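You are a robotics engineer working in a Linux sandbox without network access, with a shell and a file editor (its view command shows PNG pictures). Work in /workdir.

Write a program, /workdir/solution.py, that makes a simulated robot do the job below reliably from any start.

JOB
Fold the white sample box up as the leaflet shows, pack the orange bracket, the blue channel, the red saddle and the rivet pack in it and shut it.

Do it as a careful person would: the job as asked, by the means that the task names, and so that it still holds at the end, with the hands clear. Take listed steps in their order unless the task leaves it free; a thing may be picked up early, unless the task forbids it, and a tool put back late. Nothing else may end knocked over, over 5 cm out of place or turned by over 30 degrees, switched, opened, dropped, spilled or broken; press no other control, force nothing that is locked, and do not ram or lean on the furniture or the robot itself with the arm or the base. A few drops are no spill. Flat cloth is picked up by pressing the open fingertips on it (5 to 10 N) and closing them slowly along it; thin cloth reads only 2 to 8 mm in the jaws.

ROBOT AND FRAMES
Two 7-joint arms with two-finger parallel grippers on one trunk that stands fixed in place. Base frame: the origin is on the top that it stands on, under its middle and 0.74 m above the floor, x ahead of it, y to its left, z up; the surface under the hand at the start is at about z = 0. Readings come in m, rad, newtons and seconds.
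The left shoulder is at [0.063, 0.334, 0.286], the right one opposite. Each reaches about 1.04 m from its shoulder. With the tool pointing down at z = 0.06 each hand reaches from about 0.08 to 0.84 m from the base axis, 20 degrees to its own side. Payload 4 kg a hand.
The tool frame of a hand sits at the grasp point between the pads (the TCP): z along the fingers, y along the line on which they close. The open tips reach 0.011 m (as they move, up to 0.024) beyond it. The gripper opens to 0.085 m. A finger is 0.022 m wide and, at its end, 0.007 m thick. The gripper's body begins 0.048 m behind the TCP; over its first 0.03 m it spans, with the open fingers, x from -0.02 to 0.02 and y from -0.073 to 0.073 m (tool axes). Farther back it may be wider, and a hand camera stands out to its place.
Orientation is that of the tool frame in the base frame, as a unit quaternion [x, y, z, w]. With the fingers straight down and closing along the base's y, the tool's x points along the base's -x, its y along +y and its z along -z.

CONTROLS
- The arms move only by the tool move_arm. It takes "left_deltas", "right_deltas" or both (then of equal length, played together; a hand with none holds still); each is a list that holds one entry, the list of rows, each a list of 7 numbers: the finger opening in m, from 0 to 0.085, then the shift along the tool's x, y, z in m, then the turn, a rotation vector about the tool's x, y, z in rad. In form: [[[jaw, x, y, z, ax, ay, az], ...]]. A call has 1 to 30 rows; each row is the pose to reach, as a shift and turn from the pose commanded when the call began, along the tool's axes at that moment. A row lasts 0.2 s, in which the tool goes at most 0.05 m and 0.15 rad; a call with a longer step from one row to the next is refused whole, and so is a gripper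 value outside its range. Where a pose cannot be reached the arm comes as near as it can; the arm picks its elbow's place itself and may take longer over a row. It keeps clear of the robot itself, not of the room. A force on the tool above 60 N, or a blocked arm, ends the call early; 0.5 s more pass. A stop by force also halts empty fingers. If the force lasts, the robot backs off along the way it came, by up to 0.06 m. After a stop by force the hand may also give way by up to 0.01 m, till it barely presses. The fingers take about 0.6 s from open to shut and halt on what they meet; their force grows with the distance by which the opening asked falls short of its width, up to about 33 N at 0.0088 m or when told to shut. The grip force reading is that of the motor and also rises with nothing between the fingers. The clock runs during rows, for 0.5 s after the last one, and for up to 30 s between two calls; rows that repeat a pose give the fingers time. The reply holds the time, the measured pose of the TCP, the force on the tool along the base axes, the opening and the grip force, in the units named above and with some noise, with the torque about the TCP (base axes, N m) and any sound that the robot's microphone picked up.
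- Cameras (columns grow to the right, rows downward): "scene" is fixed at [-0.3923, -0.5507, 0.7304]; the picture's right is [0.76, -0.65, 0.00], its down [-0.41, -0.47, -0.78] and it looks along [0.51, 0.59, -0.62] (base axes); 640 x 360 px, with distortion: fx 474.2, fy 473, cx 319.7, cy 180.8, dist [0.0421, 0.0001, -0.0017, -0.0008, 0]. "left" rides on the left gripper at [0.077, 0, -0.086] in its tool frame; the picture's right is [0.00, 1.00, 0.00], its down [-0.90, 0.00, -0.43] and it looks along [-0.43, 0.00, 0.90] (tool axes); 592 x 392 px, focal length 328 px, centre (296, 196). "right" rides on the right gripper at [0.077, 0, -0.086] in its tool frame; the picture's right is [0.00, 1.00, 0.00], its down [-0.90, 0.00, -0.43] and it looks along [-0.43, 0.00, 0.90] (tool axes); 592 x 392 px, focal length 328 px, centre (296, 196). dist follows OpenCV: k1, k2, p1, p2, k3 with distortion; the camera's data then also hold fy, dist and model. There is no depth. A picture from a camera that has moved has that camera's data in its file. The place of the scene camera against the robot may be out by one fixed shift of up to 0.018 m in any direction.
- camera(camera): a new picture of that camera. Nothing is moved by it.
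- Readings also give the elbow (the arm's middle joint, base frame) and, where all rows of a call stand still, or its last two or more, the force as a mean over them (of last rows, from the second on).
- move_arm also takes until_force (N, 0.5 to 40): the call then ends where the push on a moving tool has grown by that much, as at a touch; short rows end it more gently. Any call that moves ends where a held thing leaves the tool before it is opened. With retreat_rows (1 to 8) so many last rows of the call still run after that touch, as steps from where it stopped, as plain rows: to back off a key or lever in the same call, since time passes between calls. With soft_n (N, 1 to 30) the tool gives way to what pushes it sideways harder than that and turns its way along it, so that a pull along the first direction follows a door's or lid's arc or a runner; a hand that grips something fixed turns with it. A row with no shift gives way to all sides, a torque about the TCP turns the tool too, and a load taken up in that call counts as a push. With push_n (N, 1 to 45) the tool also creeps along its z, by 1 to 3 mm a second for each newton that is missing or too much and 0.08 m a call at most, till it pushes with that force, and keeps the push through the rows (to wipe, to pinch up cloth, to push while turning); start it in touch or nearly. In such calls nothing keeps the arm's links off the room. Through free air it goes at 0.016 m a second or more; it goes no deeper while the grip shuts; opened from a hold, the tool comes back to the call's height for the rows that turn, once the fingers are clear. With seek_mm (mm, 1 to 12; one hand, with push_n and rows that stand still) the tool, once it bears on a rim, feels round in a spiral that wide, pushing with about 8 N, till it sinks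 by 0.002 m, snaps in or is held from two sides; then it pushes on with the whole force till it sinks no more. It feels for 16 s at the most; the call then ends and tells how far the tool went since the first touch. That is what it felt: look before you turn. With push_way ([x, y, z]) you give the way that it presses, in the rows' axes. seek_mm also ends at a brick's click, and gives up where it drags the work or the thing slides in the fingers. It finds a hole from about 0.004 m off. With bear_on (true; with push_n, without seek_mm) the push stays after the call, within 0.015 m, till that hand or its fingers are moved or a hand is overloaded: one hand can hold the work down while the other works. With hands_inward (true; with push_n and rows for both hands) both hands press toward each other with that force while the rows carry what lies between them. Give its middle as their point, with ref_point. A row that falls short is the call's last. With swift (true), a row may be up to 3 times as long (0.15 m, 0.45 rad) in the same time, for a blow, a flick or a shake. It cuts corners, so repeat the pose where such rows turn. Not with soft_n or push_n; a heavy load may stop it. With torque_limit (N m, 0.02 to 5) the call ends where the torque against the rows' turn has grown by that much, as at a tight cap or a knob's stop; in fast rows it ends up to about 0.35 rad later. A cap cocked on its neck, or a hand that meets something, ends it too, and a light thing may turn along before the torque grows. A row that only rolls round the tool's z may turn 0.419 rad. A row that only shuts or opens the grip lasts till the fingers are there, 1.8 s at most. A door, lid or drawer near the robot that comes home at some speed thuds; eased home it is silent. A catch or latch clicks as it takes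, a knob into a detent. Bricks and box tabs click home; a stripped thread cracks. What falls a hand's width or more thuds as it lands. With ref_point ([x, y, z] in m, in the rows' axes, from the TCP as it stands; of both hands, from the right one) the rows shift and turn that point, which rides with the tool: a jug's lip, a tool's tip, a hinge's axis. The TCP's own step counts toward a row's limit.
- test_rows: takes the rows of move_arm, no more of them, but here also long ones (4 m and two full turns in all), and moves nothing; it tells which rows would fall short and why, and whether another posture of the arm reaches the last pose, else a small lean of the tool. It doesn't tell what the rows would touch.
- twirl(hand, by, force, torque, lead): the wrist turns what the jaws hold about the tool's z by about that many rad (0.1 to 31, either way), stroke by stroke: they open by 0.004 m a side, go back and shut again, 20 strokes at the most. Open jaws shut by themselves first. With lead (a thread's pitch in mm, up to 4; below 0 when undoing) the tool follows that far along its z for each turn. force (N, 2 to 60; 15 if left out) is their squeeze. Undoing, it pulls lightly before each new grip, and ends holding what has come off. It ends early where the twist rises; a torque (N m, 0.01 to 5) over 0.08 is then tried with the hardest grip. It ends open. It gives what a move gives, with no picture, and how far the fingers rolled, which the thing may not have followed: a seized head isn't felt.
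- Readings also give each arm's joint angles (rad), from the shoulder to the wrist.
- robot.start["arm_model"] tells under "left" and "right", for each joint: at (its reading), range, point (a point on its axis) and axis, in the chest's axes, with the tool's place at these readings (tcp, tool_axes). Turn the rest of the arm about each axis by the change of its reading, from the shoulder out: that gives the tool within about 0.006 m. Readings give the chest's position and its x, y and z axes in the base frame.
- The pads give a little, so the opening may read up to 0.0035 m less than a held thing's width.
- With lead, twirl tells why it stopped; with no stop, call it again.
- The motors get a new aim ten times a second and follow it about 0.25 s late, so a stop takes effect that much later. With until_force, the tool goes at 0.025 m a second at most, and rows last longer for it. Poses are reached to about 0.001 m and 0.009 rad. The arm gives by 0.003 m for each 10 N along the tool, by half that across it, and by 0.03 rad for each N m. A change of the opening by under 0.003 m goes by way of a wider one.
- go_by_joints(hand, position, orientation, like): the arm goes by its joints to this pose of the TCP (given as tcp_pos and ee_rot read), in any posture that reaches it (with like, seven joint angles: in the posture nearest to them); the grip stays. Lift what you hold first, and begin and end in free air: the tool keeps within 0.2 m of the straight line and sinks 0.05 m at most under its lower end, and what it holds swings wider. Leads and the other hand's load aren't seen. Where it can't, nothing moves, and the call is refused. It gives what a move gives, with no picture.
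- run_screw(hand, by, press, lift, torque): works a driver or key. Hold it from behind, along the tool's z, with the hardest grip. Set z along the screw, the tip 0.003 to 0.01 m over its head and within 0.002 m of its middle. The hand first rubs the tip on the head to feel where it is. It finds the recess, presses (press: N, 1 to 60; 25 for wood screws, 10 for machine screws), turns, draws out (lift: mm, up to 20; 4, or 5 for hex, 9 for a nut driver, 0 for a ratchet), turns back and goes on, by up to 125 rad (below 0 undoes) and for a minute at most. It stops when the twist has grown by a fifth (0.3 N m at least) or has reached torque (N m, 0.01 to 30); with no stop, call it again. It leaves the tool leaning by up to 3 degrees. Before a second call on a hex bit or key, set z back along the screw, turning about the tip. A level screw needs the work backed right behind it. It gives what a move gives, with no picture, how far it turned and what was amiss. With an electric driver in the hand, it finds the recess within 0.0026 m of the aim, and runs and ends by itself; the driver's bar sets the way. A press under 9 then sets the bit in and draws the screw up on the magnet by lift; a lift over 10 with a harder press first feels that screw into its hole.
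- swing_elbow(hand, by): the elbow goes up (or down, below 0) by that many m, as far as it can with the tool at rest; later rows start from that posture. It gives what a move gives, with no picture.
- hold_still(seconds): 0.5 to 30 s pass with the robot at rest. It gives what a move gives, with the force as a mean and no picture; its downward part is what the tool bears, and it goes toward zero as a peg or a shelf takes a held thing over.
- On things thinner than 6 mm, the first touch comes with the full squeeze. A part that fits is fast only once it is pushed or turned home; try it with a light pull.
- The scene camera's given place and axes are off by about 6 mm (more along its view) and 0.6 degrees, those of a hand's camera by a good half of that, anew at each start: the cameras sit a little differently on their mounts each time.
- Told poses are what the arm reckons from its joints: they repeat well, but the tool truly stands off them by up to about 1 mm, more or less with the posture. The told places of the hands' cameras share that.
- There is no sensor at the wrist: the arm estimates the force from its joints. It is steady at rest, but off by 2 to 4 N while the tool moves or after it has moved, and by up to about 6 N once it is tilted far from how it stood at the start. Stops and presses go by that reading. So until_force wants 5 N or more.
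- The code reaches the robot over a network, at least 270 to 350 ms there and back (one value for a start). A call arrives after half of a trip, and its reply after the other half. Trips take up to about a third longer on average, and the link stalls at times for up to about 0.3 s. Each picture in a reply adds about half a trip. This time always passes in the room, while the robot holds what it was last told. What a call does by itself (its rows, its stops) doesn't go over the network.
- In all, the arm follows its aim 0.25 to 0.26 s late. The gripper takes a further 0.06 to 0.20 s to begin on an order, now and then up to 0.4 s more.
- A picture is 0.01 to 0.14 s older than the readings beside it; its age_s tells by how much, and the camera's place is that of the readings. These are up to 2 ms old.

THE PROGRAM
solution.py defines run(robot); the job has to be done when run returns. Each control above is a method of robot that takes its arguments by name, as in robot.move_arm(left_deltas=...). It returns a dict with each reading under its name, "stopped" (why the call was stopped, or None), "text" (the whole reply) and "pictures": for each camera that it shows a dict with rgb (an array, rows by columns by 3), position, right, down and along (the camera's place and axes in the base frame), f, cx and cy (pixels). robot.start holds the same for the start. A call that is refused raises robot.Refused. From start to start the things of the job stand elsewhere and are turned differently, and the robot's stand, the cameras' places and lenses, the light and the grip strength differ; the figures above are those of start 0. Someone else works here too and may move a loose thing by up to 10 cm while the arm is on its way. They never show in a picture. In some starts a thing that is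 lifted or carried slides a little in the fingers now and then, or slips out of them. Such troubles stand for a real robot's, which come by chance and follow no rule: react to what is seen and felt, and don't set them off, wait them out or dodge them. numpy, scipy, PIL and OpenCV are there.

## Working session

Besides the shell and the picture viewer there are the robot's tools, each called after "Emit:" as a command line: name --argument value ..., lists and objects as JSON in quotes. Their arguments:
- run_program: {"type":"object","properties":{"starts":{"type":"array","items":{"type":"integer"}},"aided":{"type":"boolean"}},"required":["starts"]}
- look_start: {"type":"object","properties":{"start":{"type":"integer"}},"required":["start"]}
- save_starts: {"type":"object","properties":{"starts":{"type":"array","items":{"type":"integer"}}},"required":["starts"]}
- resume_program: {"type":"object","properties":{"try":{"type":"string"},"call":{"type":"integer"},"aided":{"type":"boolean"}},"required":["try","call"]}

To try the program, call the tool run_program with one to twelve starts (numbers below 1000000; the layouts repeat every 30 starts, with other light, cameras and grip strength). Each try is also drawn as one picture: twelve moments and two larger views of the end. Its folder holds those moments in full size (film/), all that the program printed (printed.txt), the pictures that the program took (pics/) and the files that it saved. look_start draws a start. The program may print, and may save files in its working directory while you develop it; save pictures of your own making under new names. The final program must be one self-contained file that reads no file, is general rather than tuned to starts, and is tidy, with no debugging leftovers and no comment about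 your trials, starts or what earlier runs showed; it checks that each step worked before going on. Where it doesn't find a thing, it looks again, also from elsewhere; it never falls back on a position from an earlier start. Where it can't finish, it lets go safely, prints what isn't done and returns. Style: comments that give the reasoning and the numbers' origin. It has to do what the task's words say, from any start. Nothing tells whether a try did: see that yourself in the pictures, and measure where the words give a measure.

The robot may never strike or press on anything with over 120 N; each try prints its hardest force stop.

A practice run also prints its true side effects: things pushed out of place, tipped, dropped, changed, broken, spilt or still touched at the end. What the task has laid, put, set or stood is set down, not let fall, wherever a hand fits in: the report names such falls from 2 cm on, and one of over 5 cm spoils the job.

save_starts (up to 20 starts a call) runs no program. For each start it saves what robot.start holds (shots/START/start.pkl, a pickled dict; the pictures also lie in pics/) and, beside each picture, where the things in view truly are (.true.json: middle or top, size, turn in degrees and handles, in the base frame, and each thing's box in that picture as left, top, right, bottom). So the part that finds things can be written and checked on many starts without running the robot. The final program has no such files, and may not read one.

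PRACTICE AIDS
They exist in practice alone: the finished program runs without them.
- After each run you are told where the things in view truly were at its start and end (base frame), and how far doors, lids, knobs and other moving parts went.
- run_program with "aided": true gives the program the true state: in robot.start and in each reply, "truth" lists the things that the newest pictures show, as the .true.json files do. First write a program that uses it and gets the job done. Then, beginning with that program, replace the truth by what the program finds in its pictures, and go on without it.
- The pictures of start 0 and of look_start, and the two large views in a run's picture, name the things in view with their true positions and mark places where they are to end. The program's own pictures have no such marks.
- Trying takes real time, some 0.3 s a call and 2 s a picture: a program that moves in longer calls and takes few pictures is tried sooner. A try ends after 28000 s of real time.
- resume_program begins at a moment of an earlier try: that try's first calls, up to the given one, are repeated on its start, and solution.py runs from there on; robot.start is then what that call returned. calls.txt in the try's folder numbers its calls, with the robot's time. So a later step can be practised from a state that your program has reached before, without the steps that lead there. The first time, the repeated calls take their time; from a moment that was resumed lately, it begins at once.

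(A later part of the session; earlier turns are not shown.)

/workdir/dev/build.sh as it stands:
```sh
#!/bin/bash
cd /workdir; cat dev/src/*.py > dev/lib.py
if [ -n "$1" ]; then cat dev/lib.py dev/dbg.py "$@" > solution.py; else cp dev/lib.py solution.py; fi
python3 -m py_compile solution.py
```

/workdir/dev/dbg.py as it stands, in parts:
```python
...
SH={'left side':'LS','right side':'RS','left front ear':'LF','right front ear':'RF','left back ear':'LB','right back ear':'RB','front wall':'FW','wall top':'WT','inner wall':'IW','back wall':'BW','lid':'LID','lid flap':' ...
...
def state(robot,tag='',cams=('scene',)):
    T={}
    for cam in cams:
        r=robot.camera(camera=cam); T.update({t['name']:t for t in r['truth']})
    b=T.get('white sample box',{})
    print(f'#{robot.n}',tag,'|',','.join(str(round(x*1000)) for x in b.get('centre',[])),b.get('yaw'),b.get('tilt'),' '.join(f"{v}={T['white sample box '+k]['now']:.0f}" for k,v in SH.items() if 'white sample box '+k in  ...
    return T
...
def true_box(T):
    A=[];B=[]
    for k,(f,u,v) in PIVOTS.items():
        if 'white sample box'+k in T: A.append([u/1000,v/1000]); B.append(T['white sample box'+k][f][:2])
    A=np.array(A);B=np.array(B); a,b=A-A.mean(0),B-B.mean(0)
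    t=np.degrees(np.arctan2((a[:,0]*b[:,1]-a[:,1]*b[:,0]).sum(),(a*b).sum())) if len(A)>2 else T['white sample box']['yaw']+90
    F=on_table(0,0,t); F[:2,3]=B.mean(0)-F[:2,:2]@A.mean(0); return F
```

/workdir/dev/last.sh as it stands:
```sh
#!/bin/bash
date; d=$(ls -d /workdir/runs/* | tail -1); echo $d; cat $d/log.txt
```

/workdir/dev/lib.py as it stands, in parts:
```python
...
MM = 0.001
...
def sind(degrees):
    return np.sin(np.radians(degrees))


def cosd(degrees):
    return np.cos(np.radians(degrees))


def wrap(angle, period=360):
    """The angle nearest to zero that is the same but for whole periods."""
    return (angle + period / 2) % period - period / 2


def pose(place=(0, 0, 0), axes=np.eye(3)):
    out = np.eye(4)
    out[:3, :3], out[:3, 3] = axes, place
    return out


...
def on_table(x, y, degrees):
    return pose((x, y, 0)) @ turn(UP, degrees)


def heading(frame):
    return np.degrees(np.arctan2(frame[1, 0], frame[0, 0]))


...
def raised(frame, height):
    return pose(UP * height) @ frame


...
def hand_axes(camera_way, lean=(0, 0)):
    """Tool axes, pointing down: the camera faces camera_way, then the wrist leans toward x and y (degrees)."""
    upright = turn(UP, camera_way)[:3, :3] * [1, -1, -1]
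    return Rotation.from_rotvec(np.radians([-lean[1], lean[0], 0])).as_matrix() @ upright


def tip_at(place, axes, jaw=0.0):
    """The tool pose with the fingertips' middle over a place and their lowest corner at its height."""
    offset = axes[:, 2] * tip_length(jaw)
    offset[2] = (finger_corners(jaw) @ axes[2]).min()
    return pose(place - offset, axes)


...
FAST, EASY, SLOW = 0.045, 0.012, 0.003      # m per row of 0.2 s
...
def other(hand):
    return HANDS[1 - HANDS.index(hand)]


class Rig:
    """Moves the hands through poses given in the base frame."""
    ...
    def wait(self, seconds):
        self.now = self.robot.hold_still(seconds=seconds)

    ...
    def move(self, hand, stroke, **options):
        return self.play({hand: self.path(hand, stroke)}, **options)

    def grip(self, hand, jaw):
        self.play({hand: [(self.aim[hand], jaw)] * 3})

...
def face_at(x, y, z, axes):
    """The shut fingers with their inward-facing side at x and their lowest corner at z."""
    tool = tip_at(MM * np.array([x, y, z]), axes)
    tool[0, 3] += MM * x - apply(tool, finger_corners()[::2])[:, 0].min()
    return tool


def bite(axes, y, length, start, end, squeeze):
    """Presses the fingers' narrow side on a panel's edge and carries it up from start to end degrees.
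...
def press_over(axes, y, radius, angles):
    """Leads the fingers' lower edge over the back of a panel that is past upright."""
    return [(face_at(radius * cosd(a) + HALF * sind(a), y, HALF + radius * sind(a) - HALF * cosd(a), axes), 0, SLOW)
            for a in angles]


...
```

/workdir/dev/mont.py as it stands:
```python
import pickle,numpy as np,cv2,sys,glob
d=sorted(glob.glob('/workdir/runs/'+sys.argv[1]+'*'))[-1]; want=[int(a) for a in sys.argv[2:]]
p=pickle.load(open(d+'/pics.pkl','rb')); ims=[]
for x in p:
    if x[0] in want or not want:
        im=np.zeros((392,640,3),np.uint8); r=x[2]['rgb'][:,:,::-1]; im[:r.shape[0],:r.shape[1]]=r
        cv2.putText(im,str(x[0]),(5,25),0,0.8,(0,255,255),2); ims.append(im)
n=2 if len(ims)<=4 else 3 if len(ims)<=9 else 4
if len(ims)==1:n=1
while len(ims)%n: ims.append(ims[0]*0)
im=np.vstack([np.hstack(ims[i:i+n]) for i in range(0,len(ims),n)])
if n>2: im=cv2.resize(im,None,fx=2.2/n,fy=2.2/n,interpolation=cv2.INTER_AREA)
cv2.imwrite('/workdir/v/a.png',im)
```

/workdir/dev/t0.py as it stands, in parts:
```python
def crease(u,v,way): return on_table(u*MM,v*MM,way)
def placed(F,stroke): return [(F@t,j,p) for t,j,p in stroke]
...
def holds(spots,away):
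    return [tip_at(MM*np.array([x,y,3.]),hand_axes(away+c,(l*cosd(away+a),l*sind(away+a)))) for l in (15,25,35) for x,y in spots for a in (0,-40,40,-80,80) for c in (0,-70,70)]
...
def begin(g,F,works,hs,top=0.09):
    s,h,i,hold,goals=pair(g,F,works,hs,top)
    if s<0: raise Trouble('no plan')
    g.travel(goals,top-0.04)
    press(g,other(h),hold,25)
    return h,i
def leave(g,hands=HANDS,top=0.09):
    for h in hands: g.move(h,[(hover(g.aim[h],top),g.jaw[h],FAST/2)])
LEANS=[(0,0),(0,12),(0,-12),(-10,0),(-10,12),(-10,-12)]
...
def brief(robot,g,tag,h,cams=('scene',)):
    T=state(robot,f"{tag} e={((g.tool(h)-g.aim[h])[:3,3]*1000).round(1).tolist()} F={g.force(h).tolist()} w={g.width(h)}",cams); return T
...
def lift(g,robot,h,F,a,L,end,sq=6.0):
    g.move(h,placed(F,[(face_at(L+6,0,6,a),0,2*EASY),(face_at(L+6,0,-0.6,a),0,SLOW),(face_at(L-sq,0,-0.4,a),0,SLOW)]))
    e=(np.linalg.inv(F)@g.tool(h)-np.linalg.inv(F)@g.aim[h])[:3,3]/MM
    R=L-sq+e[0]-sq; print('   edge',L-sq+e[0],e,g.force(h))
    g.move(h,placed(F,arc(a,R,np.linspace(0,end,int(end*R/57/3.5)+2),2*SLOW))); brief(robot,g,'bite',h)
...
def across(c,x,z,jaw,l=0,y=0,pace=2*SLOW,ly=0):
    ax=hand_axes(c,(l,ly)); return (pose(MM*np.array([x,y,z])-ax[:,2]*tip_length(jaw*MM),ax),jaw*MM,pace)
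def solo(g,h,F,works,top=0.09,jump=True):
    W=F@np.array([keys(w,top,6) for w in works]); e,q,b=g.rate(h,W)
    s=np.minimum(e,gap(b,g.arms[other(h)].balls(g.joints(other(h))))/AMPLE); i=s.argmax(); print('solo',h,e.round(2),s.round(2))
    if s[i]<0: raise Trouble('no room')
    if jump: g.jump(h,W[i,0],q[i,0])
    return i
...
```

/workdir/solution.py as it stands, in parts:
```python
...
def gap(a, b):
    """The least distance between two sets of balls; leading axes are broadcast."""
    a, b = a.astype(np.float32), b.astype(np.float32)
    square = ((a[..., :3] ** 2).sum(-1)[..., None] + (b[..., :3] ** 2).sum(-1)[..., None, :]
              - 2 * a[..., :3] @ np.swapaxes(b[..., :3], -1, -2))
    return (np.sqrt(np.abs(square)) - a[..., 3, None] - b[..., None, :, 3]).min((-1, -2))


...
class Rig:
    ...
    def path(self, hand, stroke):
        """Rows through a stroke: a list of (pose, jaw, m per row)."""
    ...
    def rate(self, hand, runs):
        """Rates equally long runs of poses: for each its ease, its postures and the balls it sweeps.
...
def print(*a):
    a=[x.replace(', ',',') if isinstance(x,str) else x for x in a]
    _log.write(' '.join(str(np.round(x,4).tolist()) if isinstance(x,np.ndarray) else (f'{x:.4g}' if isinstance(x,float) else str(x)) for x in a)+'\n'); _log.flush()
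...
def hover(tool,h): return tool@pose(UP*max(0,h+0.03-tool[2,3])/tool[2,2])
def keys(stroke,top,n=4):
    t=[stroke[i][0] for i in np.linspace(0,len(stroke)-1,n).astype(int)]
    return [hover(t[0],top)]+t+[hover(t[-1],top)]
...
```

Emit:
resume_program --try "035_start3" --call 113 --aided true

```text
start 3: the program ran to its end; ended at 347 s after 20 calls; force stops 0; side effects: none; picture: runs/039_start3/film.png
truly, at the start (base frame, m): white sample box middle [0.256, -0.02, 0.002], turned 83.0 degrees; orange bracket middle [0.185, -0.377, 0.014], turned -85.0 degrees; white sample box inside top [0.254, -0.02, 0.003], turned 83.0 degrees; blue channel middle [0.055, -0.24, 0.012], turned -4.0 degrees; red saddle middle [0.157, 0.201, 0.012], turned -139.0 degrees; rivet pack middle [0.337, -0.237, 0.012], turned 158.0 degrees; white sample box inner wall middle [0.379, -0.036, 0.002], turned to 0.0 degrees (shut 90.0, open 0.0); white sample box wall top middle [0.357, -0.033, 0.002], turned to -0.0 degrees (shut 90.0, open 0.0); white sample box front wall middle [0.334, -0.03, 0.002], turned to -0.0 degrees (shut 90.0, open 0.0); white sample box right front ear middle [0.35, 0.085, 0.002], turned to 0.0 degrees (shut 90.0, open 0.0); white sample box left front ear middle [0.32, -0.145, 0.002], turned to 0.0 degrees (shut 90.0, open 0.0); white sample box right side middle [0.271, 0.095, 0.002], turned to 0.0 degrees (shut 90.0, open 0.0); white sample box left side middle [0.241, -0.135, 0.002], turned to 0.0 degrees (shut 90.0, open 0.0); white sample box back wall middle [0.178, -0.01, 0.002], turned to -0.0 degrees (shut 90.0, open 0.0); white sample box right back ear middle [0.193, 0.105, 0.002], turned to 0.0 degrees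 (shut 90.0, open 0.0); white sample box left back ear middle [0.163, -0.125, 0.002], turned to 0.0 degrees (shut 90.0, open 0.0)
truly, at the end (base frame, m): white sample box middle [0.262, -0.036, 0.002], turned 97.0 degrees; orange bracket middle [0.185, -0.377, 0.014], turned -85.0 degrees; white sample box inside top [0.261, -0.036, 0.003], turned 97.0 degrees; blue channel middle [0.055, -0.24, 0.012], turned -4.0 degrees; red saddle middle [0.157, 0.201, 0.012], turned -139.0 degrees; rivet pack middle [0.337, -0.237, 0.012], turned 158.0 degrees; white sample box inner wall middle [0.328, -0.027, 0.047], turned to 71.0 degrees (shut 90.0, open 0.0); white sample box front wall middle [0.333, -0.027, 0.017], turned to 52.4 degrees (shut 90.0, open 0.0); white sample box wall top middle [0.345, -0.025, 0.036], turned to 31.5 degrees (shut 90.0, open 0.0); white sample box right front ear middle [0.308, 0.045, 0.023], turned to 89.6 degrees (shut 90.0, open 0.0); white sample box left front ear middle [0.328, -0.101, 0.022], turned to 86.1 degrees (shut 90.0, open 0.0); white sample box right side middle [0.25, 0.062, 0.021], turned to 85.0 degrees (shut 90.0, open 0.0); white sample box right back ear middle [0.198, 0.033, 0.023], turned to 90.6 degrees (shut 90.0, open 0.0); white sample box back wall middle [0.184, -0.046, 0.002], turned to 0.0 degrees (shut 90.0, open 0.0); white sample box left side middle [0.275, -0.133, 0.021], turned to 86.4 degrees (shut 90.0, open 0.0); white sample box left back ear middle [0.217, -0.118, 0.022], turned to 90.0 degrees (shut 90.0, open 0.0)
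truly, parts that move: white sample box inner wall turns from 90 (shut) to 0 (open) degrees: 0 at the start, 0 to 119.2 on the way, 71 at the end; white sample box wall top turns from 90 (shut) to 0 (open) degrees: -0 at the start, -0 to 55.3 on the way, 31.5 at the end; white sample box front wall turns from 90 (shut) to 0 (open) degrees: -0 at the start, -0 to 90.6 on the way, 52.4 at the end; white sample box right front ear turns from 90 (shut) to 0 (open) degrees: 0 at the start, 0 to 90.5 on the way, 89.6 at the end; white sample box left front ear turns from 90 (shut) to 0 (open) degrees: 0 at the start, 0 to 86.1 on the way, 86.1 at the end; white sample box right side turns from 90 (shut) to 0 (open) degrees: 0 at the start, 0 to 88.5 on the way, 85 at the end; white sample box left side turns from 90 (shut) to 0 (open) degrees: 0 at the start, 0 to 88.6 on the way, 86.4 at the end; white sample box back wall turns from 90 (shut) to 0 (open) degrees: -0 at the start, -0 to 0.2 on the way, 0 at the end
```

```bash
/workdir/dev/last.sh | grep -v -E "^   press|^pair" | cut -c1-260
```

```text
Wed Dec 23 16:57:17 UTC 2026
/workdir/runs/039_start3
#1  | 261,-24,1 82 0 LS=89 RS=88 LB=90 RB=91 FW=90 WT=55 IW=114
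[[1.0, 0.0075, -0.0041, -0.024], [0.0075, -1.0, 0.0017, 0.0013], [-0.0041, -0.0017, -1.0, 0.0267], [0.0, 0.0, 0.0, 1.0]]
#4 holder off e=[-0.1,0.1,6.8] F=[-0.5,-4.3,21.5] w=0.0 | 261,-24,2 82 0 LS=89 RS=88 FW=90 WT=55 IW=114
solo left [1.0, 1.0, 1.0, 1.0, 1.0, 1.0, 1.0, 1.0, 1.0] [0.25, 0.29, 0.19, 0.23, 0.28, 0.3, 0.23, 0.28, 0.29]
#7 top e=[3.7,-1.1,7.3] F=[4.8,0.1,15.6] w=0.0 | 261,-24,2 82 0 LS=88 RS=87 RF=90 FW=91 WT=53 IW=116
#9 push -20 e=[-0.8,-0.5,-3.5] F=[-1.4,1.4,-2.7] w=0.0 | 265,-27,2 85 0 LS=88 RS=87 RF=90 FW=91 WT=51 IW=117
#11 push -15 e=[-0.5,-0.3,-2.8] F=[-2.5,-1.0,-0.8] w=0.0 | 269,-30,2 88 0 LS=88 RS=87 RF=90 FW=91 WT=52 IW=118
#13 push -10 e=[-0.9,0.2,-2.6] F=[-2.9,0.5,-0.3] w=0.0 | 274,-34,2 92 0 LS=88 RS=87 RF=90 FW=91 WT=52 IW=118
#15 push -6 e=[-0.6,0.3,-2.6] F=[-3.0,1.1,-1.4] w=0.0 | 277,-36,2 95 0 LS=88 RS=87 FW=91 WT=53 IW=119
#17 back e=[0.4,-0.3,-2.5] F=[1.9,0.9,0.6] w=0.0 | 277,-36,2 95 0 LS=88 RS=87 FW=91 WT=46 IW=71
#20 free e=[0.4,-0.5,-2.9] F=[1.1,0.1,0.3] w=0.0 | 262,-36,2 97 0 LS=86 RS=85 RF=90 FW=52 WT=32 IW=71
```

```bash
cd /workdir && cat > dev/t.py <<'E'
def test(robot):
    g=Rig(robot); B=true_box(state(robot)); h='right'; o='left'
    for k in ('left back ear','right back ear'): SH.pop(k)
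    F=B@crease(-59,0,180)
    g.aim[h]=raised(g.aim[h],-0.0025)
    g.move(h,[(raised(g.aim[h],-0.007),0,SLOW)])
    leave(g,[o])
    opts=[[across(90,-6,z,j,0,62+(z-12)*np.tan(np.radians(l)),ly=l) for z,j in ((55,36),(14,36))] for l in (22,)]
    i=solo(g,o,F,opts,0.1)
    g.move(o,placed(F,opts[i])); brief(robot,g,'astride',o,[o])
    for x,j in ((-5,16),(-3.5,10),(-3.5,7)):
        g.move(o,placed(F,[across(90,x,14,j,0,63,ly=22)]*2)); brief(robot,g,f'pinch {j}',o,[o])
    ax=(np.linalg.inv(F)@g.aim[h])[:3,:3]; c=0 if ax[0,0]>0 else 180
    g.move(h,placed(F,[across(c,-26,12,0),across(c,-30,55,0,y=-25),across(c,-10,55,0,y=-25)])); brief(robot,g,f'above',h,[o])
    for z in (42,38,34,30,26,22):
        g.move(h,placed(F,[across(c,-10,z,0,y=-25)])); brief(robot,g,f'top {z}',h,[o])
    leave(g,[h]); g.grip(o,0.036); leave(g,[o]); brief(robot,g,f'free',h,[o,h])
E
dev/build.sh dev/t0.py dev/t.py
```

```text
(no output)
```

Emit:
resume_program --try "035_start3" --call 113 --aided true

```text
start 3: the program ran to its end; ended at 359 s after 31 calls; force stops 0; side effects: none; picture: runs/040_start3/film.png
truly, at the start (base frame, m): white sample box middle [0.256, -0.02, 0.002], turned 83.0 degrees; orange bracket middle [0.185, -0.377, 0.014], turned -85.0 degrees; white sample box inside top [0.254, -0.02, 0.003], turned 83.0 degrees; blue channel middle [0.055, -0.24, 0.012], turned -4.0 degrees; red saddle middle [0.157, 0.201, 0.012], turned -139.0 degrees; rivet pack middle [0.337, -0.237, 0.012], turned 158.0 degrees; white sample box inner wall middle [0.379, -0.036, 0.002], turned to 0.0 degrees (shut 90.0, open 0.0); white sample box wall top middle [0.357, -0.033, 0.002], turned to -0.0 degrees (shut 90.0, open 0.0); white sample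 box front wall middle [0.334, -0.03, 0.002], turned to -0.0 degrees (shut 90.0, open 0.0); white sample box right front ear middle [0.35, 0.085, 0.002], turned to 0.0 degrees (shut 90.0, open 0.0); white sample box left front ear middle [0.32, -0.145, 0.002], turned to 0.0 degrees (shut 90.0, open 0.0); white sample box right side middle [0.271, 0.095, 0.002], turned to 0.0 degrees (shut 90.0, open 0.0); white sample box left side middle [0.241, -0.135, 0.002], turned to 0.0 degrees (shut 90.0, open 0.0); white sample box back wall middle [0.178, -0.01, 0.002], turned to -0.0 degrees (shut 90.0, open 0.0); white sample box right back ear middle [0.193, 0.105, 0.002], turned to 0.0 degrees (shut 90.0, open 0.0); white sample box left back ear middle [0.163, -0.125, 0.002], turned to 0.0 degrees (shut 90.0, open 0.0)
truly, at the end (base frame, m): white sample box middle [0.261, -0.024, 0.002], turned 82.0 degrees; orange bracket middle [0.185, -0.377, 0.014], turned -85.0 degrees; white sample box inside top [0.259, -0.023, 0.003], turned 82.0 degrees; blue channel middle [0.055, -0.24, 0.012], turned -4.0 degrees; red saddle middle [0.157, 0.201, 0.012], turned -139.0 degrees; rivet pack middle [0.337, -0.237, 0.012], turned 158.0 degrees; white sample box wall top middle [0.316, -0.032, 0.041], turned to 85.6 degrees (shut 90.0, open 0.0); white sample box inner wall middle [0.313, -0.031, 0.022], turned to 93.3 degrees (shut 90.0, open 0.0); white sample box front wall middle [0.32, -0.032, 0.021], turned to 89.2 degrees (shut 90.0, open 0.0); white sample box right front ear middle [0.326, 0.04, 0.021], turned to 89.5 degrees (shut 90.0, open 0.0); white sample box right side middle [0.274, 0.072, 0.021], turned to 88.8 degrees (shut 90.0, open 0.0); white sample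 box left side middle [0.247, -0.12, 0.021], turned to 88.8 degrees (shut 90.0, open 0.0); white sample box right back ear middle [0.216, 0.058, 0.021], turned to 90.7 degrees (shut 90.0, open 0.0); white sample box left back ear middle [0.195, -0.09, 0.021], turned to 90.0 degrees (shut 90.0, open 0.0); white sample box back wall middle [0.183, -0.013, 0.002], turned to -0.1 degrees (shut 90.0, open 0.0); white sample box lid middle [0.11, -0.002, 0.002], turned to 0.1 degrees (shut 90.0, open 0.0)
truly, parts that move: white sample box inner wall turns from 90 (shut) to 0 (open) degrees: 0 at the start, 0 to 121.6 on the way, 93.3 at the end; white sample box wall top turns from 90 (shut) to 0 (open) degrees: -0 at the start, -0 to 87.6 on the way, 85.6 at the end; white sample box front wall turns from 90 (shut) to 0 (open) degrees: -0 at the start, -0 to 90.7 on the way, 89.2 at the end; white sample box right front ear turns from 90 (shut) to 0 (open) degrees: 0 at the start, 0 to 90 on the way, 89.5 at the end; white sample box left front ear turns from 90 (shut) to 0 (open) degrees: 0 at the start, 0 to 0 on the way, 0 at the end; white sample box right side turns from 90 (shut) to 0 (open) degrees: 0 at the start, 0 to 88.8 on the way, 88.8 at the end; white sample box left side turns from 90 (shut) to 0 (open) degrees: 0 at the start, 0 to 88.8 on the way, 88.8 at the end; white sample box back wall turns from 90 (shut) to 0 (open) degrees: -0 at the start, -0.3 to 0.2 on the way, -0.1 at the end
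```

```bash
/workdir/dev/last.sh | grep -v -E "^   press|^pair" | cut -c1-260
```

```text
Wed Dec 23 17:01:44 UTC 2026
/workdir/runs/040_start3
#1  | 261,-24,1 82 0 LS=89 RS=88 LB=90 RB=91 FW=90 WT=55 IW=114
solo left [1.0] [0.04]
   [4 go_by_joints] the left forearm leant on something,up to 20 N
#6 astride e=[0.1,0.2,0.1] F=[-0.4,-0.3,-0.3] w=0.0363 | 261,-24,2 82 0 LS=88 RS=88 RF=90 FW=90 WT=55 IW=115
#8 pinch 16 e=[0.0,-0.1,0.3] F=[-0.6,0.1,-0.6] w=0.0165 | 261,-24,2 82 0 LS=88 RS=88 RF=90 FW=90 WT=55 IW=115
#10 pinch 10 e=[0.0,0.1,0.4] F=[-0.1,-0.2,-0.6] w=0.0108 | 261,-24,2 82 0 LS=88 RS=88 RF=90 FW=91 WT=54 IW=121
#12 pinch 7 e=[0.4,0.1,0.3] F=[0.9,0.0,-0.5] w=0.0099 | 261,-24,2 82 0 LS=89 RS=88 RF=90 FW=91 WT=57 IW=121
#14 above e=[-0.4,0.3,-0.1] F=[0.1,0.1,0.3] w=0.0 | 261,-24,2 82 1 LS=89 RS=88 RF=90 FW=91 WT=59 IW=120
#16 top 42 e=[0.2,0.4,2.5] F=[-1.1,0.3,7.6] w=0.0 | 261,-24,2 82 1 LS=89 RS=88 RF=90 FW=91 WT=59 IW=120
#18 top 38 e=[0.0,0.4,6.3] F=[-0.4,-2.2,14.9] w=0.0 | 261,-24,2 82 1 LS=89 RS=88 RF=90 FW=91 WT=60 IW=120
#20 top 34 e=[0.3,0.5,10.0] F=[-2.4,-4.3,25.3] w=0.0 | 261,-23,2 82 1 LS=89 RS=88 RF=90 FW=91 WT=60 IW=119
#22 top 30 e=[0.2,0.5,13.6] F=[-2.2,-4.4,33.0] w=0.0 | 261,-23,2 82 1 LS=89 RS=88 RF=90 FW=90 WT=67 IW=113
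   [23 move_arm] heard: click,click
#24 top 26 e=[-0.2,0.7,15.8] F=[-6.0,-4.6,38.8] w=0.0 | 261,-23,2 82 1 LS=89 RS=88 RF=90 FW=90 WT=82 IW=99
#26 top 22 e=[-0.3,0.9,19.4] F=[-6.2,-6.6,47.7] w=0.0 | 261,-23,2 82 1 LS=89 RS=89 RF=90 FW=90 WT=87 IW=93
#31 free e=[-0.3,-0.4,0.2] F=[0.8,-0.4,-1.2] w=0.0 | 261,-24,2 82 0 LS=89 RS=89 RF=90 FW=89 WT=86 IW=93
```

```bash
cd /workdir
tail -5 runs/040_start3/calls.txt | tr '\n' ';'; python3 dev/mont.py 040 12 24 30 31; ls runs/040_start3/film | tail -3
```

```text
140 354.4 s move_arm;141 356.1 s move_arm;142 357.8 s move_arm;143 358.2 s camera;144 358.7 s camera;09_351s.png
10_359s.png
11_359s.png
```

View /workdir/v/a.png

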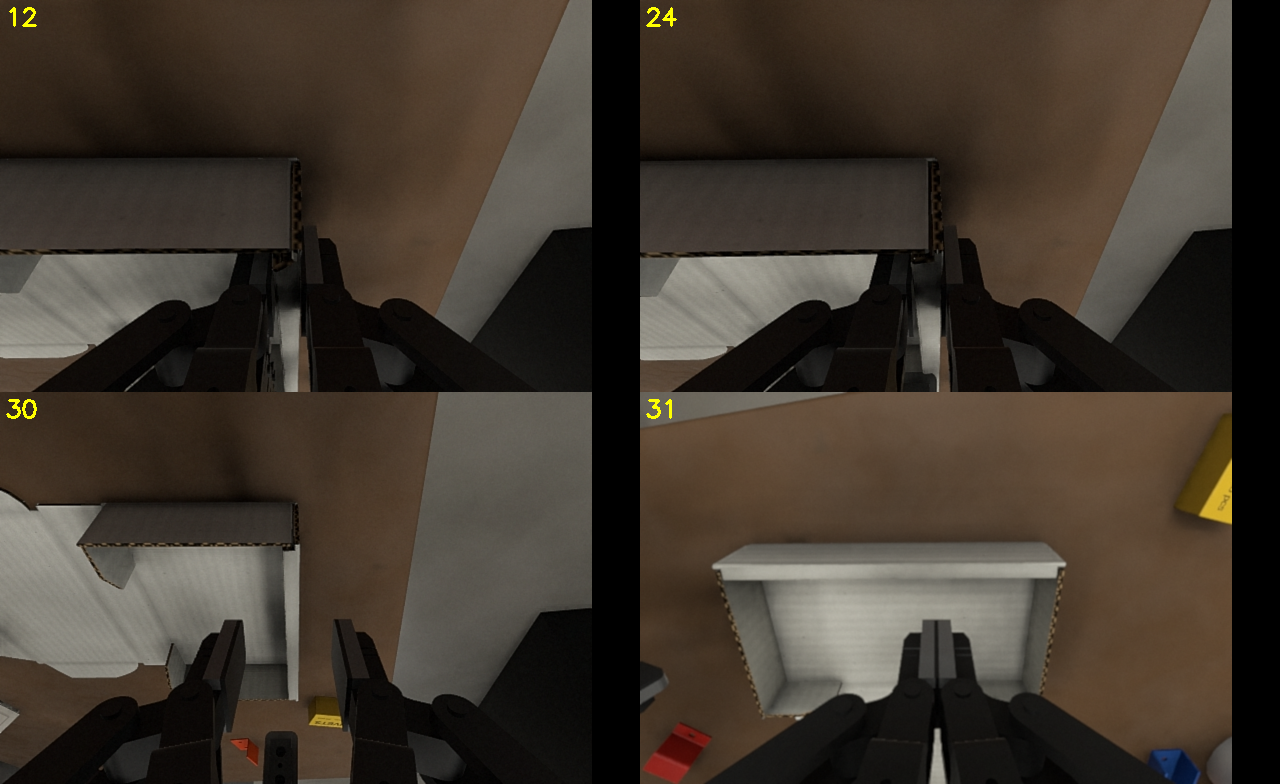

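```bash
cd /workdir && cat >> dev/t0.py <<'E'
def carry(g,robot,B,h,x,y,hd):
    C=crease(-59,0,180); h0=heading(B); d=wrap(hd-h0)
    way=[on_table(*(B[:2,3]*(1-s)+np.array([x,y])*s),h0+d*s)@C for s in np.linspace(0,1,9)]
    st=lambda c:[placed(f,[across(c,-3.5,18,0,pace=EASY)])[0] for f in way]
    c=(90,-90)[solo(g,h,np.eye(4),[st(c) for c in (90,-90)],0.07)]
    g.move(h,placed(way[0],[across(c,-3.5,60,36),across(c,-3.5,18,36)])); g.grip(h,0)
    g.move(h,st(c)); g.grip(h,0.03); leave(g,[h])
    return true_box(state(robot,'carried'))
def do_tip(g,robot,B):
    F=B@crease(59,0,180)
    opts=[hand_axes(c,l) for l in LEANS[:3] for c in (0,180)]
    P=lambda a,R,t,p=EASY:(face_at(R*cosd(t+6),0,1.5+R*sind(t+6),a),0,p)
    work=lambda a:[P(a,128,0),P(a,115.5,0,SLOW)]+[P(a,115.5,t) for t in np.linspace(0,91,14)]
    h,i=begin(g,F,[work(a) for a in opts],holds([(-24,0)],180)[30:],top=0.13); a=opts[i]
    g.move(h,placed(F,work(a))); g.wait(4); brief(robot,g,'tipped',h)
    g.move(h,placed(F,[P(a,116,t) for t in np.linspace(90,48,7)]+[P(a,135,48,SLOW)]))
    leave(g,[h,other(h)],0.13)
    state(robot,'tip done')
def lid_box(T):
    A=[];B=[]
    for k,(u,v) in {' back wall':(59,0),' lid':(98,0),' lid flap':(206,0)}.items():
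        if 'white sample box'+k in T: A.append([u/1000,v/1000]); B.append(T['white sample box'+k]['pivot'][:2])
    A=np.array(A);B=np.array(B); a,b=A-A.mean(0),B-B.mean(0)
    t=np.degrees(np.arctan2((a[:,0]*b[:,1]-a[:,1]*b[:,0]).sum(),(a*b).sum()))
    F=on_table(0,0,t); F[:2,3]=B.mean(0)-F[:2,:2]@A.mean(0); return F
def do_flat(g,robot,F,L,over,hold,wait=4):
    opts=[hand_axes(c,l) for l in LEANS for c in (0,180)]
    T=lambda a,x,z:(tip_at(MM*np.array([x,0,z]),a),0,2*SLOW)
    last=lambda a:bite(a,0,L,16,90,3)+press_over(a,0,L-6,np.linspace(90,125,5))+[T(a,L*cosd(over)+3,L*sind(over))]
    h,i=begin(g,F,[last(o) for o in opts],holds([(hold,0)],180),top=0.13); a=opts[i]
    lift(g,robot,h,F,a,L,55)
    st=last(a); g.move(h,placed(F,[(face_at(L+5,0,20,a),0,EASY)]+[(t,j,2*SLOW) for t,j,p in st])); g.wait(wait); brief(robot,g,'over',h,[other(h)])
    g.move(h,placed(F,[(t,j,2*SLOW) for t,j,p in press_over(a,0,L-8,np.linspace(over-8,65,8))]))
    leave(g,[h,other(h)],0.13)
    return lid_box(state(robot,'flat done',('scene',h)))
E
cat > dev/t.py <<'E'
def test(robot):
    g=Rig(robot); B=true_box(state(robot))
    for k in ('left front ear','right front ear','wall top','inner wall'): SH.pop(k)
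    g.move('right',[(pose((0,-0.15,0.05))@g.aim['right'],0,FAST)])
    B=carry(g,robot,B,'left',0.27,0.08,270)
    do_tip(g,robot,B)
    B=lid_box(state(robot,'',('scene','left','right')))
    for s in (1,-1): B=do_flat(g,robot,B@crease(166,92*s,90*s),30,165,-110)
    B=do_flat(g,robot,B@crease(206,0,0),33,170,-85)
E
dev/build.sh dev/t0.py dev/t.py
```

```text
(no output)
```

Emit:
resume_program --try "040_start3" --call 142 --aided true

```text
start 3: the program ran to its end; ended at 561 s after 75 calls; force stops 0; side effects: none; picture: runs/041_start3/film.png
truly, at the start (base frame, m): white sample box middle [0.256, -0.02, 0.002], turned 83.0 degrees; orange bracket middle [0.185, -0.377, 0.014], turned -85.0 degrees; white sample box inside top [0.254, -0.02, 0.003], turned 83.0 degrees; blue channel middle [0.055, -0.24, 0.012], turned -4.0 degrees; red saddle middle [0.157, 0.201, 0.012], turned -139.0 degrees; rivet pack middle [0.337, -0.237, 0.012], turned 158.0 degrees; white sample box inner wall middle [0.379, -0.036, 0.002], turned to 0.0 degrees (shut 90.0, open 0.0); white sample box wall top middle [0.357, -0.033, 0.002], turned to -0.0 degrees (shut 90.0, open 0.0); white sample box front wall middle [0.334, -0.03, 0.002], turned to -0.0 degrees (shut 90.0, open 0.0); white sample box right front ear middle [0.35, 0.085, 0.002], turned to 0.0 degrees (shut 90.0, open 0.0); white sample box left front ear middle [0.32, -0.145, 0.002], turned to 0.0 degrees (shut 90.0, open 0.0); white sample box right side middle [0.271, 0.095, 0.002], turned to 0.0 degrees (shut 90.0, open 0.0); white sample box left side middle [0.241, -0.135, 0.002], turned to 0.0 degrees (shut 90.0, open 0.0); white sample box back wall middle [0.178,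 -0.01, 0.002], turned to -0.0 degrees (shut 90.0, open 0.0); white sample box right back ear middle [0.193, 0.105, 0.002], turned to 0.0 degrees (shut 90.0, open 0.0); white sample box left back ear middle [0.163, -0.125, 0.002], turned to 0.0 degrees (shut 90.0, open 0.0)
truly, at the end (base frame, m): white sample box middle [0.258, 0.031, 0.002], turned 176.0 degrees; orange bracket middle [0.185, -0.377, 0.014], turned -85.0 degrees; white sample box inside top [0.258, 0.029, 0.003], turned 176.0 degrees; blue channel middle [0.055, -0.24, 0.012], turned -4.0 degrees; red saddle middle [0.157, 0.201, 0.012], turned -139.0 degrees; rivet pack middle [0.337, -0.238, 0.012], turned 158.0 degrees; white sample box lid flap middle [0.243, -0.183, 0.05], turned to 0.5 degrees (shut 90.0, open 0.0); white sample box lid middle [0.248, -0.117, 0.03], turned to -0.5 degrees (shut 90.0, open 0.0); white sample box left lid wing middle [0.337, -0.121, 0.044], turned to 98.6 degrees (shut 90.0, open 0.0); white sample box left side middle [0.355, 0.024, 0.021], turned to 88.7 degrees (shut 90.0, open 0.0); white sample box wall top middle [0.262, 0.087, 0.041], turned to 82.6 degrees (shut 90.0, open 0.0); white sample box left back ear middle [0.329, -0.03, 0.021], turned to 89.3 degrees (shut 90.0, open 0.0); white sample box inner wall middle [0.262, 0.083, 0.022], turned to 96.3 degrees (shut 90.0, open 0.0); white sample box right lid wing middle [0.158, -0.109, 0.044], turned to 99.2 degrees (shut 90.0, open 0.0); white sample box front wall middle [0.262, 0.09, 0.021], turned to 89.3 degrees (shut 90.0, open 0.0); white sample box back wall middle [0.253, -0.047, 0.008], turned to 17.8 degrees (shut 90.0, open 0.0)
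truly, parts that move: white sample box inner wall turns from 90 (shut) to 0 (open) degrees: 0 at the start, 0 to 121.6 on the way, 96.3 at the end; white sample box wall top turns from 90 (shut) to 0 (open) degrees: -0 at the start, -0 to 87.6 on the way, 82.6 at the end; white sample box front wall turns from 90 (shut) to 0 (open) degrees: -0 at the start, -0 to 90.7 on the way, 89.3 at the end; white sample box right front ear turns from 90 (shut) to 0 (open) degrees: 0 at the start, 0 to 0 on the way, 0 at the end; white sample box left front ear turns from 90 (shut) to 0 (open) degrees: 0 at the start, 0 to 89.5 on the way, 89.5 at the end; white sample box right side turns from 90 (shut) to 0 (open) degrees: 0 at the start, 0 to 88.8 on the way, 88.6 at the end; white sample box left side turns from 90 (shut) to 0 (open) degrees: 0 at the start, 0 to 88.8 on the way, 88.7 at the end; white sample box back wall turns from 90 (shut) to 0 (open) degrees: -0 at the start, -0.3 to 88.9 on the way, 17.8 at the end
```

```bash
/workdir/dev/last.sh | grep -v -E "^   press" | cut -c1-260
```

```text
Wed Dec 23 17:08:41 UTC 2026
/workdir/runs/041_start3
#1  | 261,-24,2 82 0 LS=89 RS=89 LB=90 RB=91 FW=89 WT=86 IW=93
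solo left [0.47, 1.0] [0.47, 0.45]
#9 carried | 269,79,2 180 0 LS=89 RS=89 LB=90 RB=91 FW=89
pair (np.float64(0.8930326700210571), 'left', np.int64(0)) [-0.3687, 0.4394, -0.8192]
#17 tipped e=[0.2,2.5,4.5] F=[-0.5,9.5,12.6] w=0.0 | 269,21,60 -180 89 LS=89 RS=89 LB=89 RB=90 FW=90 BW=89
#21 tip done | 270,61,44 -180 45 LS=89 RS=89 LB=89 RB=90 FW=89 BW=46
#24  | 270,61,44 -180 45 LS=89 RS=89 LB=89 RB=90 FW=89 BW=46
pair (np.float64(1.0), 'right', np.int64(4)) [0.3237, -0.2717, -0.9063]
   edge 30.2 [6.2, 0.039, 1.4418] [11.0, -0.7, -1.4]
#33 bite e=[6.4,-0.3,2.8] F=[10.3,0.9,1.5] w=0.0 | 270,61,44 -180 46 LS=89 RS=89 LB=89 RB=90 BW=46 LW=46
#37 over e=[0.4,-0.1,0.6] F=[2.6,-0.2,1.6] w=0.0 | 270,61,44 -180 46 LS=89 RS=89 LB=89 RB=90 BW=46 LW=168
#42 flat done | 269,62,43 -180 45 LS=89 RS=89 LB=89 RB=90 FW=89 BW=45 LW=99
pair (np.float64(0.9850513339042664), 'left', np.int64(0)) [-0.5736, -0.0, -0.8192]
   edge 29.9 [5.9, -0.4, 0.0636] [-10.2, 0.5, 0.1]
#49 bite e=[-8.2,0.6,1.4] F=[-13.7,1.6,4.8] w=0.0 | 270,62,43 180 45 LS=89 RS=89 LB=89 RB=90 BW=45 LW=99 RW=42
#53 over e=[-0.5,0.1,0.7] F=[0.0,-1.8,1.4] w=0.0 | 270,62,43 -180 45 RS=89 LB=89 RB=90 BW=45 LW=99 RW=168
#58 flat done | 270,62,43 -180 45 RS=89 LB=89 RB=90 BW=45 LW=99 RW=99
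pair (np.float64(0.5377743244171143), 'right', np.int64(0)) [-0.3687, -0.4394, -0.8192]
   edge 31.5 [4.5, -0.0, 2.8636] [0.6, -7.9, 12.7]
#66 bite e=[-0.1,-0.1,-0.1] F=[0.8,-1.2,-1.1] w=0.0 | 257,28,9 176 7 LS=89 LB=89 RB=90 FW=91 BW=10 LW=99
#70 over e=[-0.3,-0.2,-0.2] F=[0.5,-0.3,0.5] w=0.0 | 257,28,9 176 7 LS=89 LB=89 RB=90 BW=10 LW=99 RW=99
#75 flat done | 258,31,2 176 0 LS=89 LB=89 FW=89 BW=18 LW=99 RW=99
```

View /workdir/runs/041_start3/film.png

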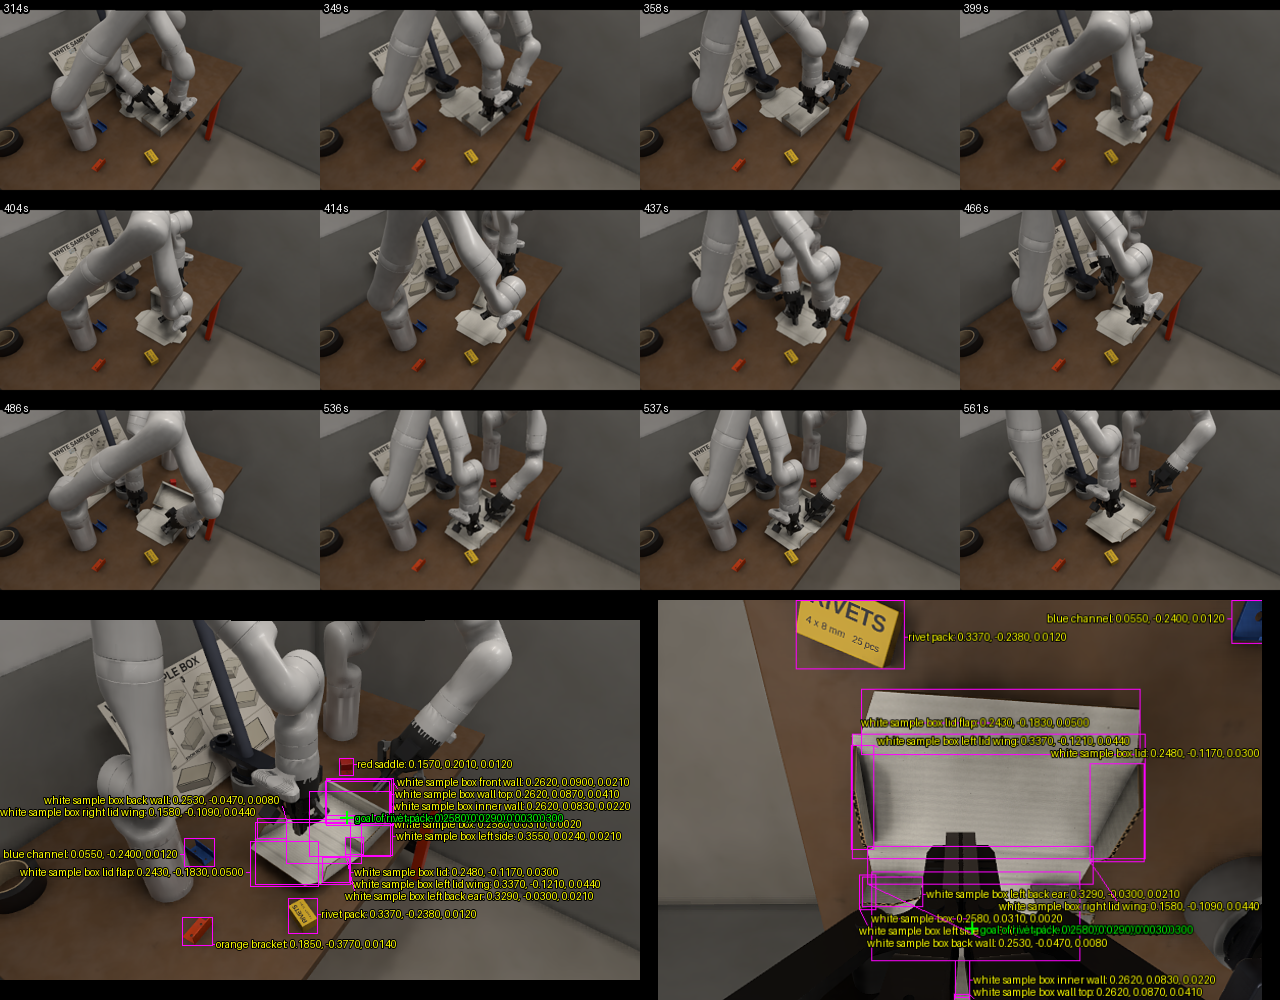

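```bash
cd /workdir; tail -24 runs/041_start3/calls.txt | tr '\n' ';'
```

```text
194 499.2 s hold_still;195 499.7 s camera;196 502.9 s move_arm;197 505.0 s move_arm;198 507.5 s move_arm;199 507.9 s camera;200 508.5 s camera;201 519.2 s go_by_joints;202 524.3 s go_by_joints;203 526.6 s move_arm;204 528.7 s move_arm;205 529.8 s move_arm;206 533.5 s move_arm;207 536.1 s move_arm;208 536.6 s camera;209 543.6 s move_arm;210 545.7 s move_arm;211 550.6 s hold_still;212 551.0 s camera;213 555.6 s move_arm;214 557.4 s move_arm;215 560.0 s move_arm;216 560.4 s camera;217 561.0 s camera;
```

```bash
cd /workdir
cat > dev/t.py <<'E'
def test(robot):
    g=Rig(robot); B=lid_box(state(robot,'',('scene','left','right')))
    for k in ('left front ear','right front ear','wall top','inner wall'): SH.pop(k)
    F=B@crease(206,0,0); L=33; over=172
    def last(c):
        a=hand_axes(c,(0,0)); 
        return bite(a,0,L,16,90,3)+[press_over(hand_axes(c,(l,0)),0,r,[t])[0] for t,r,l in ((90,27,5),(105,27,8),(120,27,12),(135,27,15))]+[(tip_at(MM*np.array([-33,0,L*sind(over)]),hand_axes(c,(15,0))),0,SLOW)]
    h,i=begin(g,F,[last(c) for c in (0,180)],[tip_at(MM*np.array([x,0,3.]),hand_axes(180,(-l,0))) for x,l in ((-82,3),(-85,5))],top=0.13); c=(0,180)[i]; a=hand_axes(c)
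    lift(g,robot,h,F,a,L,55)
    st=last(c); g.move(h,placed(F,[(face_at(L+5,0,20,a),0,EASY)]+[(t,j,2*SLOW) for t,j,p in st])); g.wait(4); brief(robot,g,'over',h,[other(h)])
    g.move(h,placed(F,[(t,j,2*SLOW) for t,j,p in press_over(hand_axes(c,(15,0)),0,L-6,np.linspace(150,65,8))]))
    leave(g,[h,other(h)],0.13)
    B=lid_box(state(robot,'flat done',('scene',h)))
    F=B@crease(59,0,180); h='left'
    P=lambda c,t,up=0:(tip_at(MM*np.array([112*cosd(t)-42*sind(t)+3,0,1.5+up+118*sind(t)+41*cosd(t)]),hand_axes(c)),0,EASY)
    st=lambda c:[P(c,46,10)]+[P(c,t) for t in np.linspace(46,0,7)]
    c=(0,180)[solo(g,h,F,[st(c) for c in (0,180)],0.13)]
    for s in st(c): g.move(h,placed(F,[s])); brief(robot,g,'down',h)
    leave(g,[h],0.15); state(robot,'',('left','right'))
E
dev/build.sh dev/t0.py dev/t.py
```

```text
(no output)
```

Emit:
resume_program --try "041_start3" --call 198 --aided true

```text
start 3: the program ran to its end; ended at 509 s after 3 calls; force stops 0; side effects: none; picture: runs/042_start3/film.png
truly, at the start (base frame, m): white sample box middle [0.256, -0.02, 0.002], turned 83.0 degrees; orange bracket middle [0.185, -0.377, 0.014], turned -85.0 degrees; white sample box inside top [0.254, -0.02, 0.003], turned 83.0 degrees; blue channel middle [0.055, -0.24, 0.012], turned -4.0 degrees; red saddle middle [0.157, 0.201, 0.012], turned -139.0 degrees; rivet pack middle [0.337, -0.237, 0.012], turned 158.0 degrees; white sample box inner wall middle [0.379, -0.036, 0.002], turned to 0.0 degrees (shut 90.0, open 0.0); white sample box wall top middle [0.357, -0.033, 0.002], turned to -0.0 degrees (shut 90.0, open 0.0); white sample box front wall middle [0.334, -0.03, 0.002], turned to -0.0 degrees (shut 90.0, open 0.0); white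 sample box right front ear middle [0.35, 0.085, 0.002], turned to 0.0 degrees (shut 90.0, open 0.0); white sample box left front ear middle [0.32, -0.145, 0.002], turned to 0.0 degrees (shut 90.0, open 0.0); white sample box right side middle [0.271, 0.095, 0.002], turned to 0.0 degrees (shut 90.0, open 0.0); white sample box left side middle [0.241, -0.135, 0.002], turned to 0.0 degrees (shut 90.0, open 0.0); white sample box back wall middle [0.178, -0.01, 0.002], turned to -0.0 degrees (shut 90.0, open 0.0); white sample box right back ear middle [0.193, 0.105, 0.002], turned to 0.0 degrees (shut 90.0, open 0.0); white sample box left back ear middle [0.163, -0.125, 0.002], turned to 0.0 degrees (shut 90.0, open 0.0)
truly, at the end (base frame, m): white sample box middle [0.27, 0.062, 0.043], turned -180.0 degrees; orange bracket middle [0.185, -0.377, 0.014], turned -85.0 degrees; white sample box inside top [0.27, 0.06, 0.043], turned -180.0 degrees; blue channel middle [0.055, -0.24, 0.012], turned -4.0 degrees; red saddle middle [0.157, 0.201, 0.012], turned -139.0 degrees; rivet pack middle [0.337, -0.237, 0.012], turned 158.0 degrees; white sample box right lid wing middle [0.18, -0.075, 0.015], turned to 99.3 degrees (shut 90.0, open 0.0); white sample box left lid wing middle [0.36, -0.075, 0.016], turned to 98.6 degrees (shut 90.0, open 0.0); white sample box right side middle [0.173, 0.048, 0.057], turned to 88.7 degrees (shut 90.0, open 0.0); white sample box left side middle [0.367, 0.048, 0.057], turned to 88.7 degrees (shut 90.0, open 0.0); white sample box right back ear middle [0.195, 0.009, 0.018], turned to 90.0 degrees (shut 90.0, open 0.0); white sample box left back ear middle [0.345, 0.008, 0.018], turned to 89.3 degrees (shut 90.0, open 0.0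); white sample box lid middle [0.27, -0.073, 0.002], turned to 0.0 degrees (shut 90.0, open 0.0); white sample box wall top middle [0.27, 0.074, 0.111], turned to 82.9 degrees (shut 90.0, open 0.0); white sample box lid flap middle [0.27, -0.142, 0.002], turned to 0.2 degrees (shut 90.0, open 0.0); white sample box back wall middle [0.27, 0.001, 0.002], turned to 45.0 degrees (shut 90.0, open 0.0)
truly, parts that move: white sample box inner wall turns from 90 (shut) to 0 (open) degrees: 0 at the start, 0 to 95.9 on the way, 95.9 at the end; white sample box wall top turns from 90 (shut) to 0 (open) degrees: -0 at the start, -0 to 85.6 on the way, 82.9 at the end; white sample box front wall turns from 90 (shut) to 0 (open) degrees: -0 at the start, -0 to 90.6 on the way, 89.2 at the end; white sample box right front ear turns from 90 (shut) to 0 (open) degrees: 0 at the start, 0 to 90 on the way, 89.5 at the end; white sample box left front ear turns from 90 (shut) to 0 (open) degrees: 0 at the start, 0 to 0 on the way, 0 at the end; white sample box right side turns from 90 (shut) to 0 (open) degrees: 0 at the start, 0 to 88.8 on the way, 88.7 at the end; white sample box left side turns from 90 (shut) to 0 (open) degrees: 0 at the start, 0 to 88.8 on the way, 88.7 at the end; white sample box back wall turns from 90 (shut) to 0 (open) degrees: -0 at the start, -0.2 to 88.9 on the way, 45 at the end
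```

```bash
/workdir/dev/last.sh | grep -v -E "^   press" | cut -c1-260
```

```text
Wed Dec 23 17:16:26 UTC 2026
/workdir/runs/042_start3
#3  | 270,62,43 -180 45 LS=89 RS=89 RF=90 LB=89 RB=90 WT=83 BW=45 LW=99 RW=99
pair (np.float64(-0.8745452761650085), 'right', np.int64(0)) [0.0, -0.0872, -0.9962]
Traceback (most recent call last):
  File "solution.py",line 421,in run
    try: test(robot)
         ~~~~^^^^^^^
  File "solution.py",line 626,in test
    h,i=begin(g,F,[last(c) for c in (0,180)],[tip_at(MM*np.array([x,0,3.]),hand_axes(180,(-l,0))) for x,l in ((-82,3),(-85,5))],top=0.13); c=(0,180)[i]; a=hand_axes(c)
        ~~~~~^^^^^^^^^^^^^^^^^^^^^^^^^^^^^^^^^^^^^^^^^^^^^^^^^^^^^^^^^^^^^^^^^^^^^^^^^^^^^^^^^^^^^^^^^^^^^^^^^^^^^^^^^^^^^^^^^^^^^^^^^^^^
  File "solution.py",line 462,in begin
    if s<0: raise Trouble('no plan')
            ^^^^^^^^^^^^^^^^^^^^^^^^
<run_path>.Trouble: no plan
```

```bash
cd /workdir && cat > dev/fake.py <<'E'
import pickle,sys,os,builtins
class Fake:
    def __init__(s,n=3): s.start=pickle.load(open(f'/workdir/shots/{n}/start.pkl','rb'))
def load(path='/workdir/solution.py'):
    os.chdir('/tmp'); ns={}; exec(compile(open(path).read(),path,'exec'),ns); ns['print']=builtins.print; return ns
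E
python3 - <<'E'
import sys; sys.path.insert(0,'/workdir/dev'); from fake import *
globals().update(load())
g=Rig(Fake()); B=on_table(.27,.08,270); F=B@crease(206,0,0); L=33; over=172
def last(c):
        a=hand_axes(c,(0,0)); 
        return bite(a,0,L,16,90,3)+[press_over(hand_axes(c,(l,0)),0,r,[t])[0] for t,r,l in ((90,27,5),(105,27,8),(120,27,12),(135,27,15))]+[(tip_at(MM*np.array([-33,0,L*sind(over)]),hand_axes(c,(15,0))),0,SLOW)]
W=F@np.array([keys(last(c),0.13) for c in (0,180)]); e,q,b=g.rate('right',W); print(e)
hs=[tip_at(MM*np.array([x,0,3.]),hand_axes(180,(-l,0))) for x,l in ((-82,3),(-85,5),(-90,10))]
H=F@np.array([[hover(t,.13),t] for t in hs]); e2,q2,b2=g.rate('left',H); print(e2,q2[0].round(2)); print(gap(b[:,None],b2[None]))
E
```

```text
[0.60155717 0.60155717]
[1.         0.98972886 1.        ] [[ 1.03  0.41  0.    1.86 -0.04  0.83 -2.58]
 [ 1.04  0.68  0.    1.97 -0.06  0.45 -2.56]]
[[-0.03186275 -0.02623594 -0.0111046 ]
 [-0.04970998 -0.04250202 -0.02963766]]
```

```bash
cd /workdir && sed -i 's/hand_axes(180,(-l,0))) for x,l in ((-82,3),(-85,5))\]/hand_axes(180+k,(-l,0))) for x,l in ((-92,12),) for k in (0,45,-45)]/; s/hand_axes(c,(15,0))),0,SLOW)\]/hand_axes(c,(20,0))),0,SLOW)]/' dev/t.py && dev/build.sh dev/t0.py dev/t.py
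```

```text
(no output)
```

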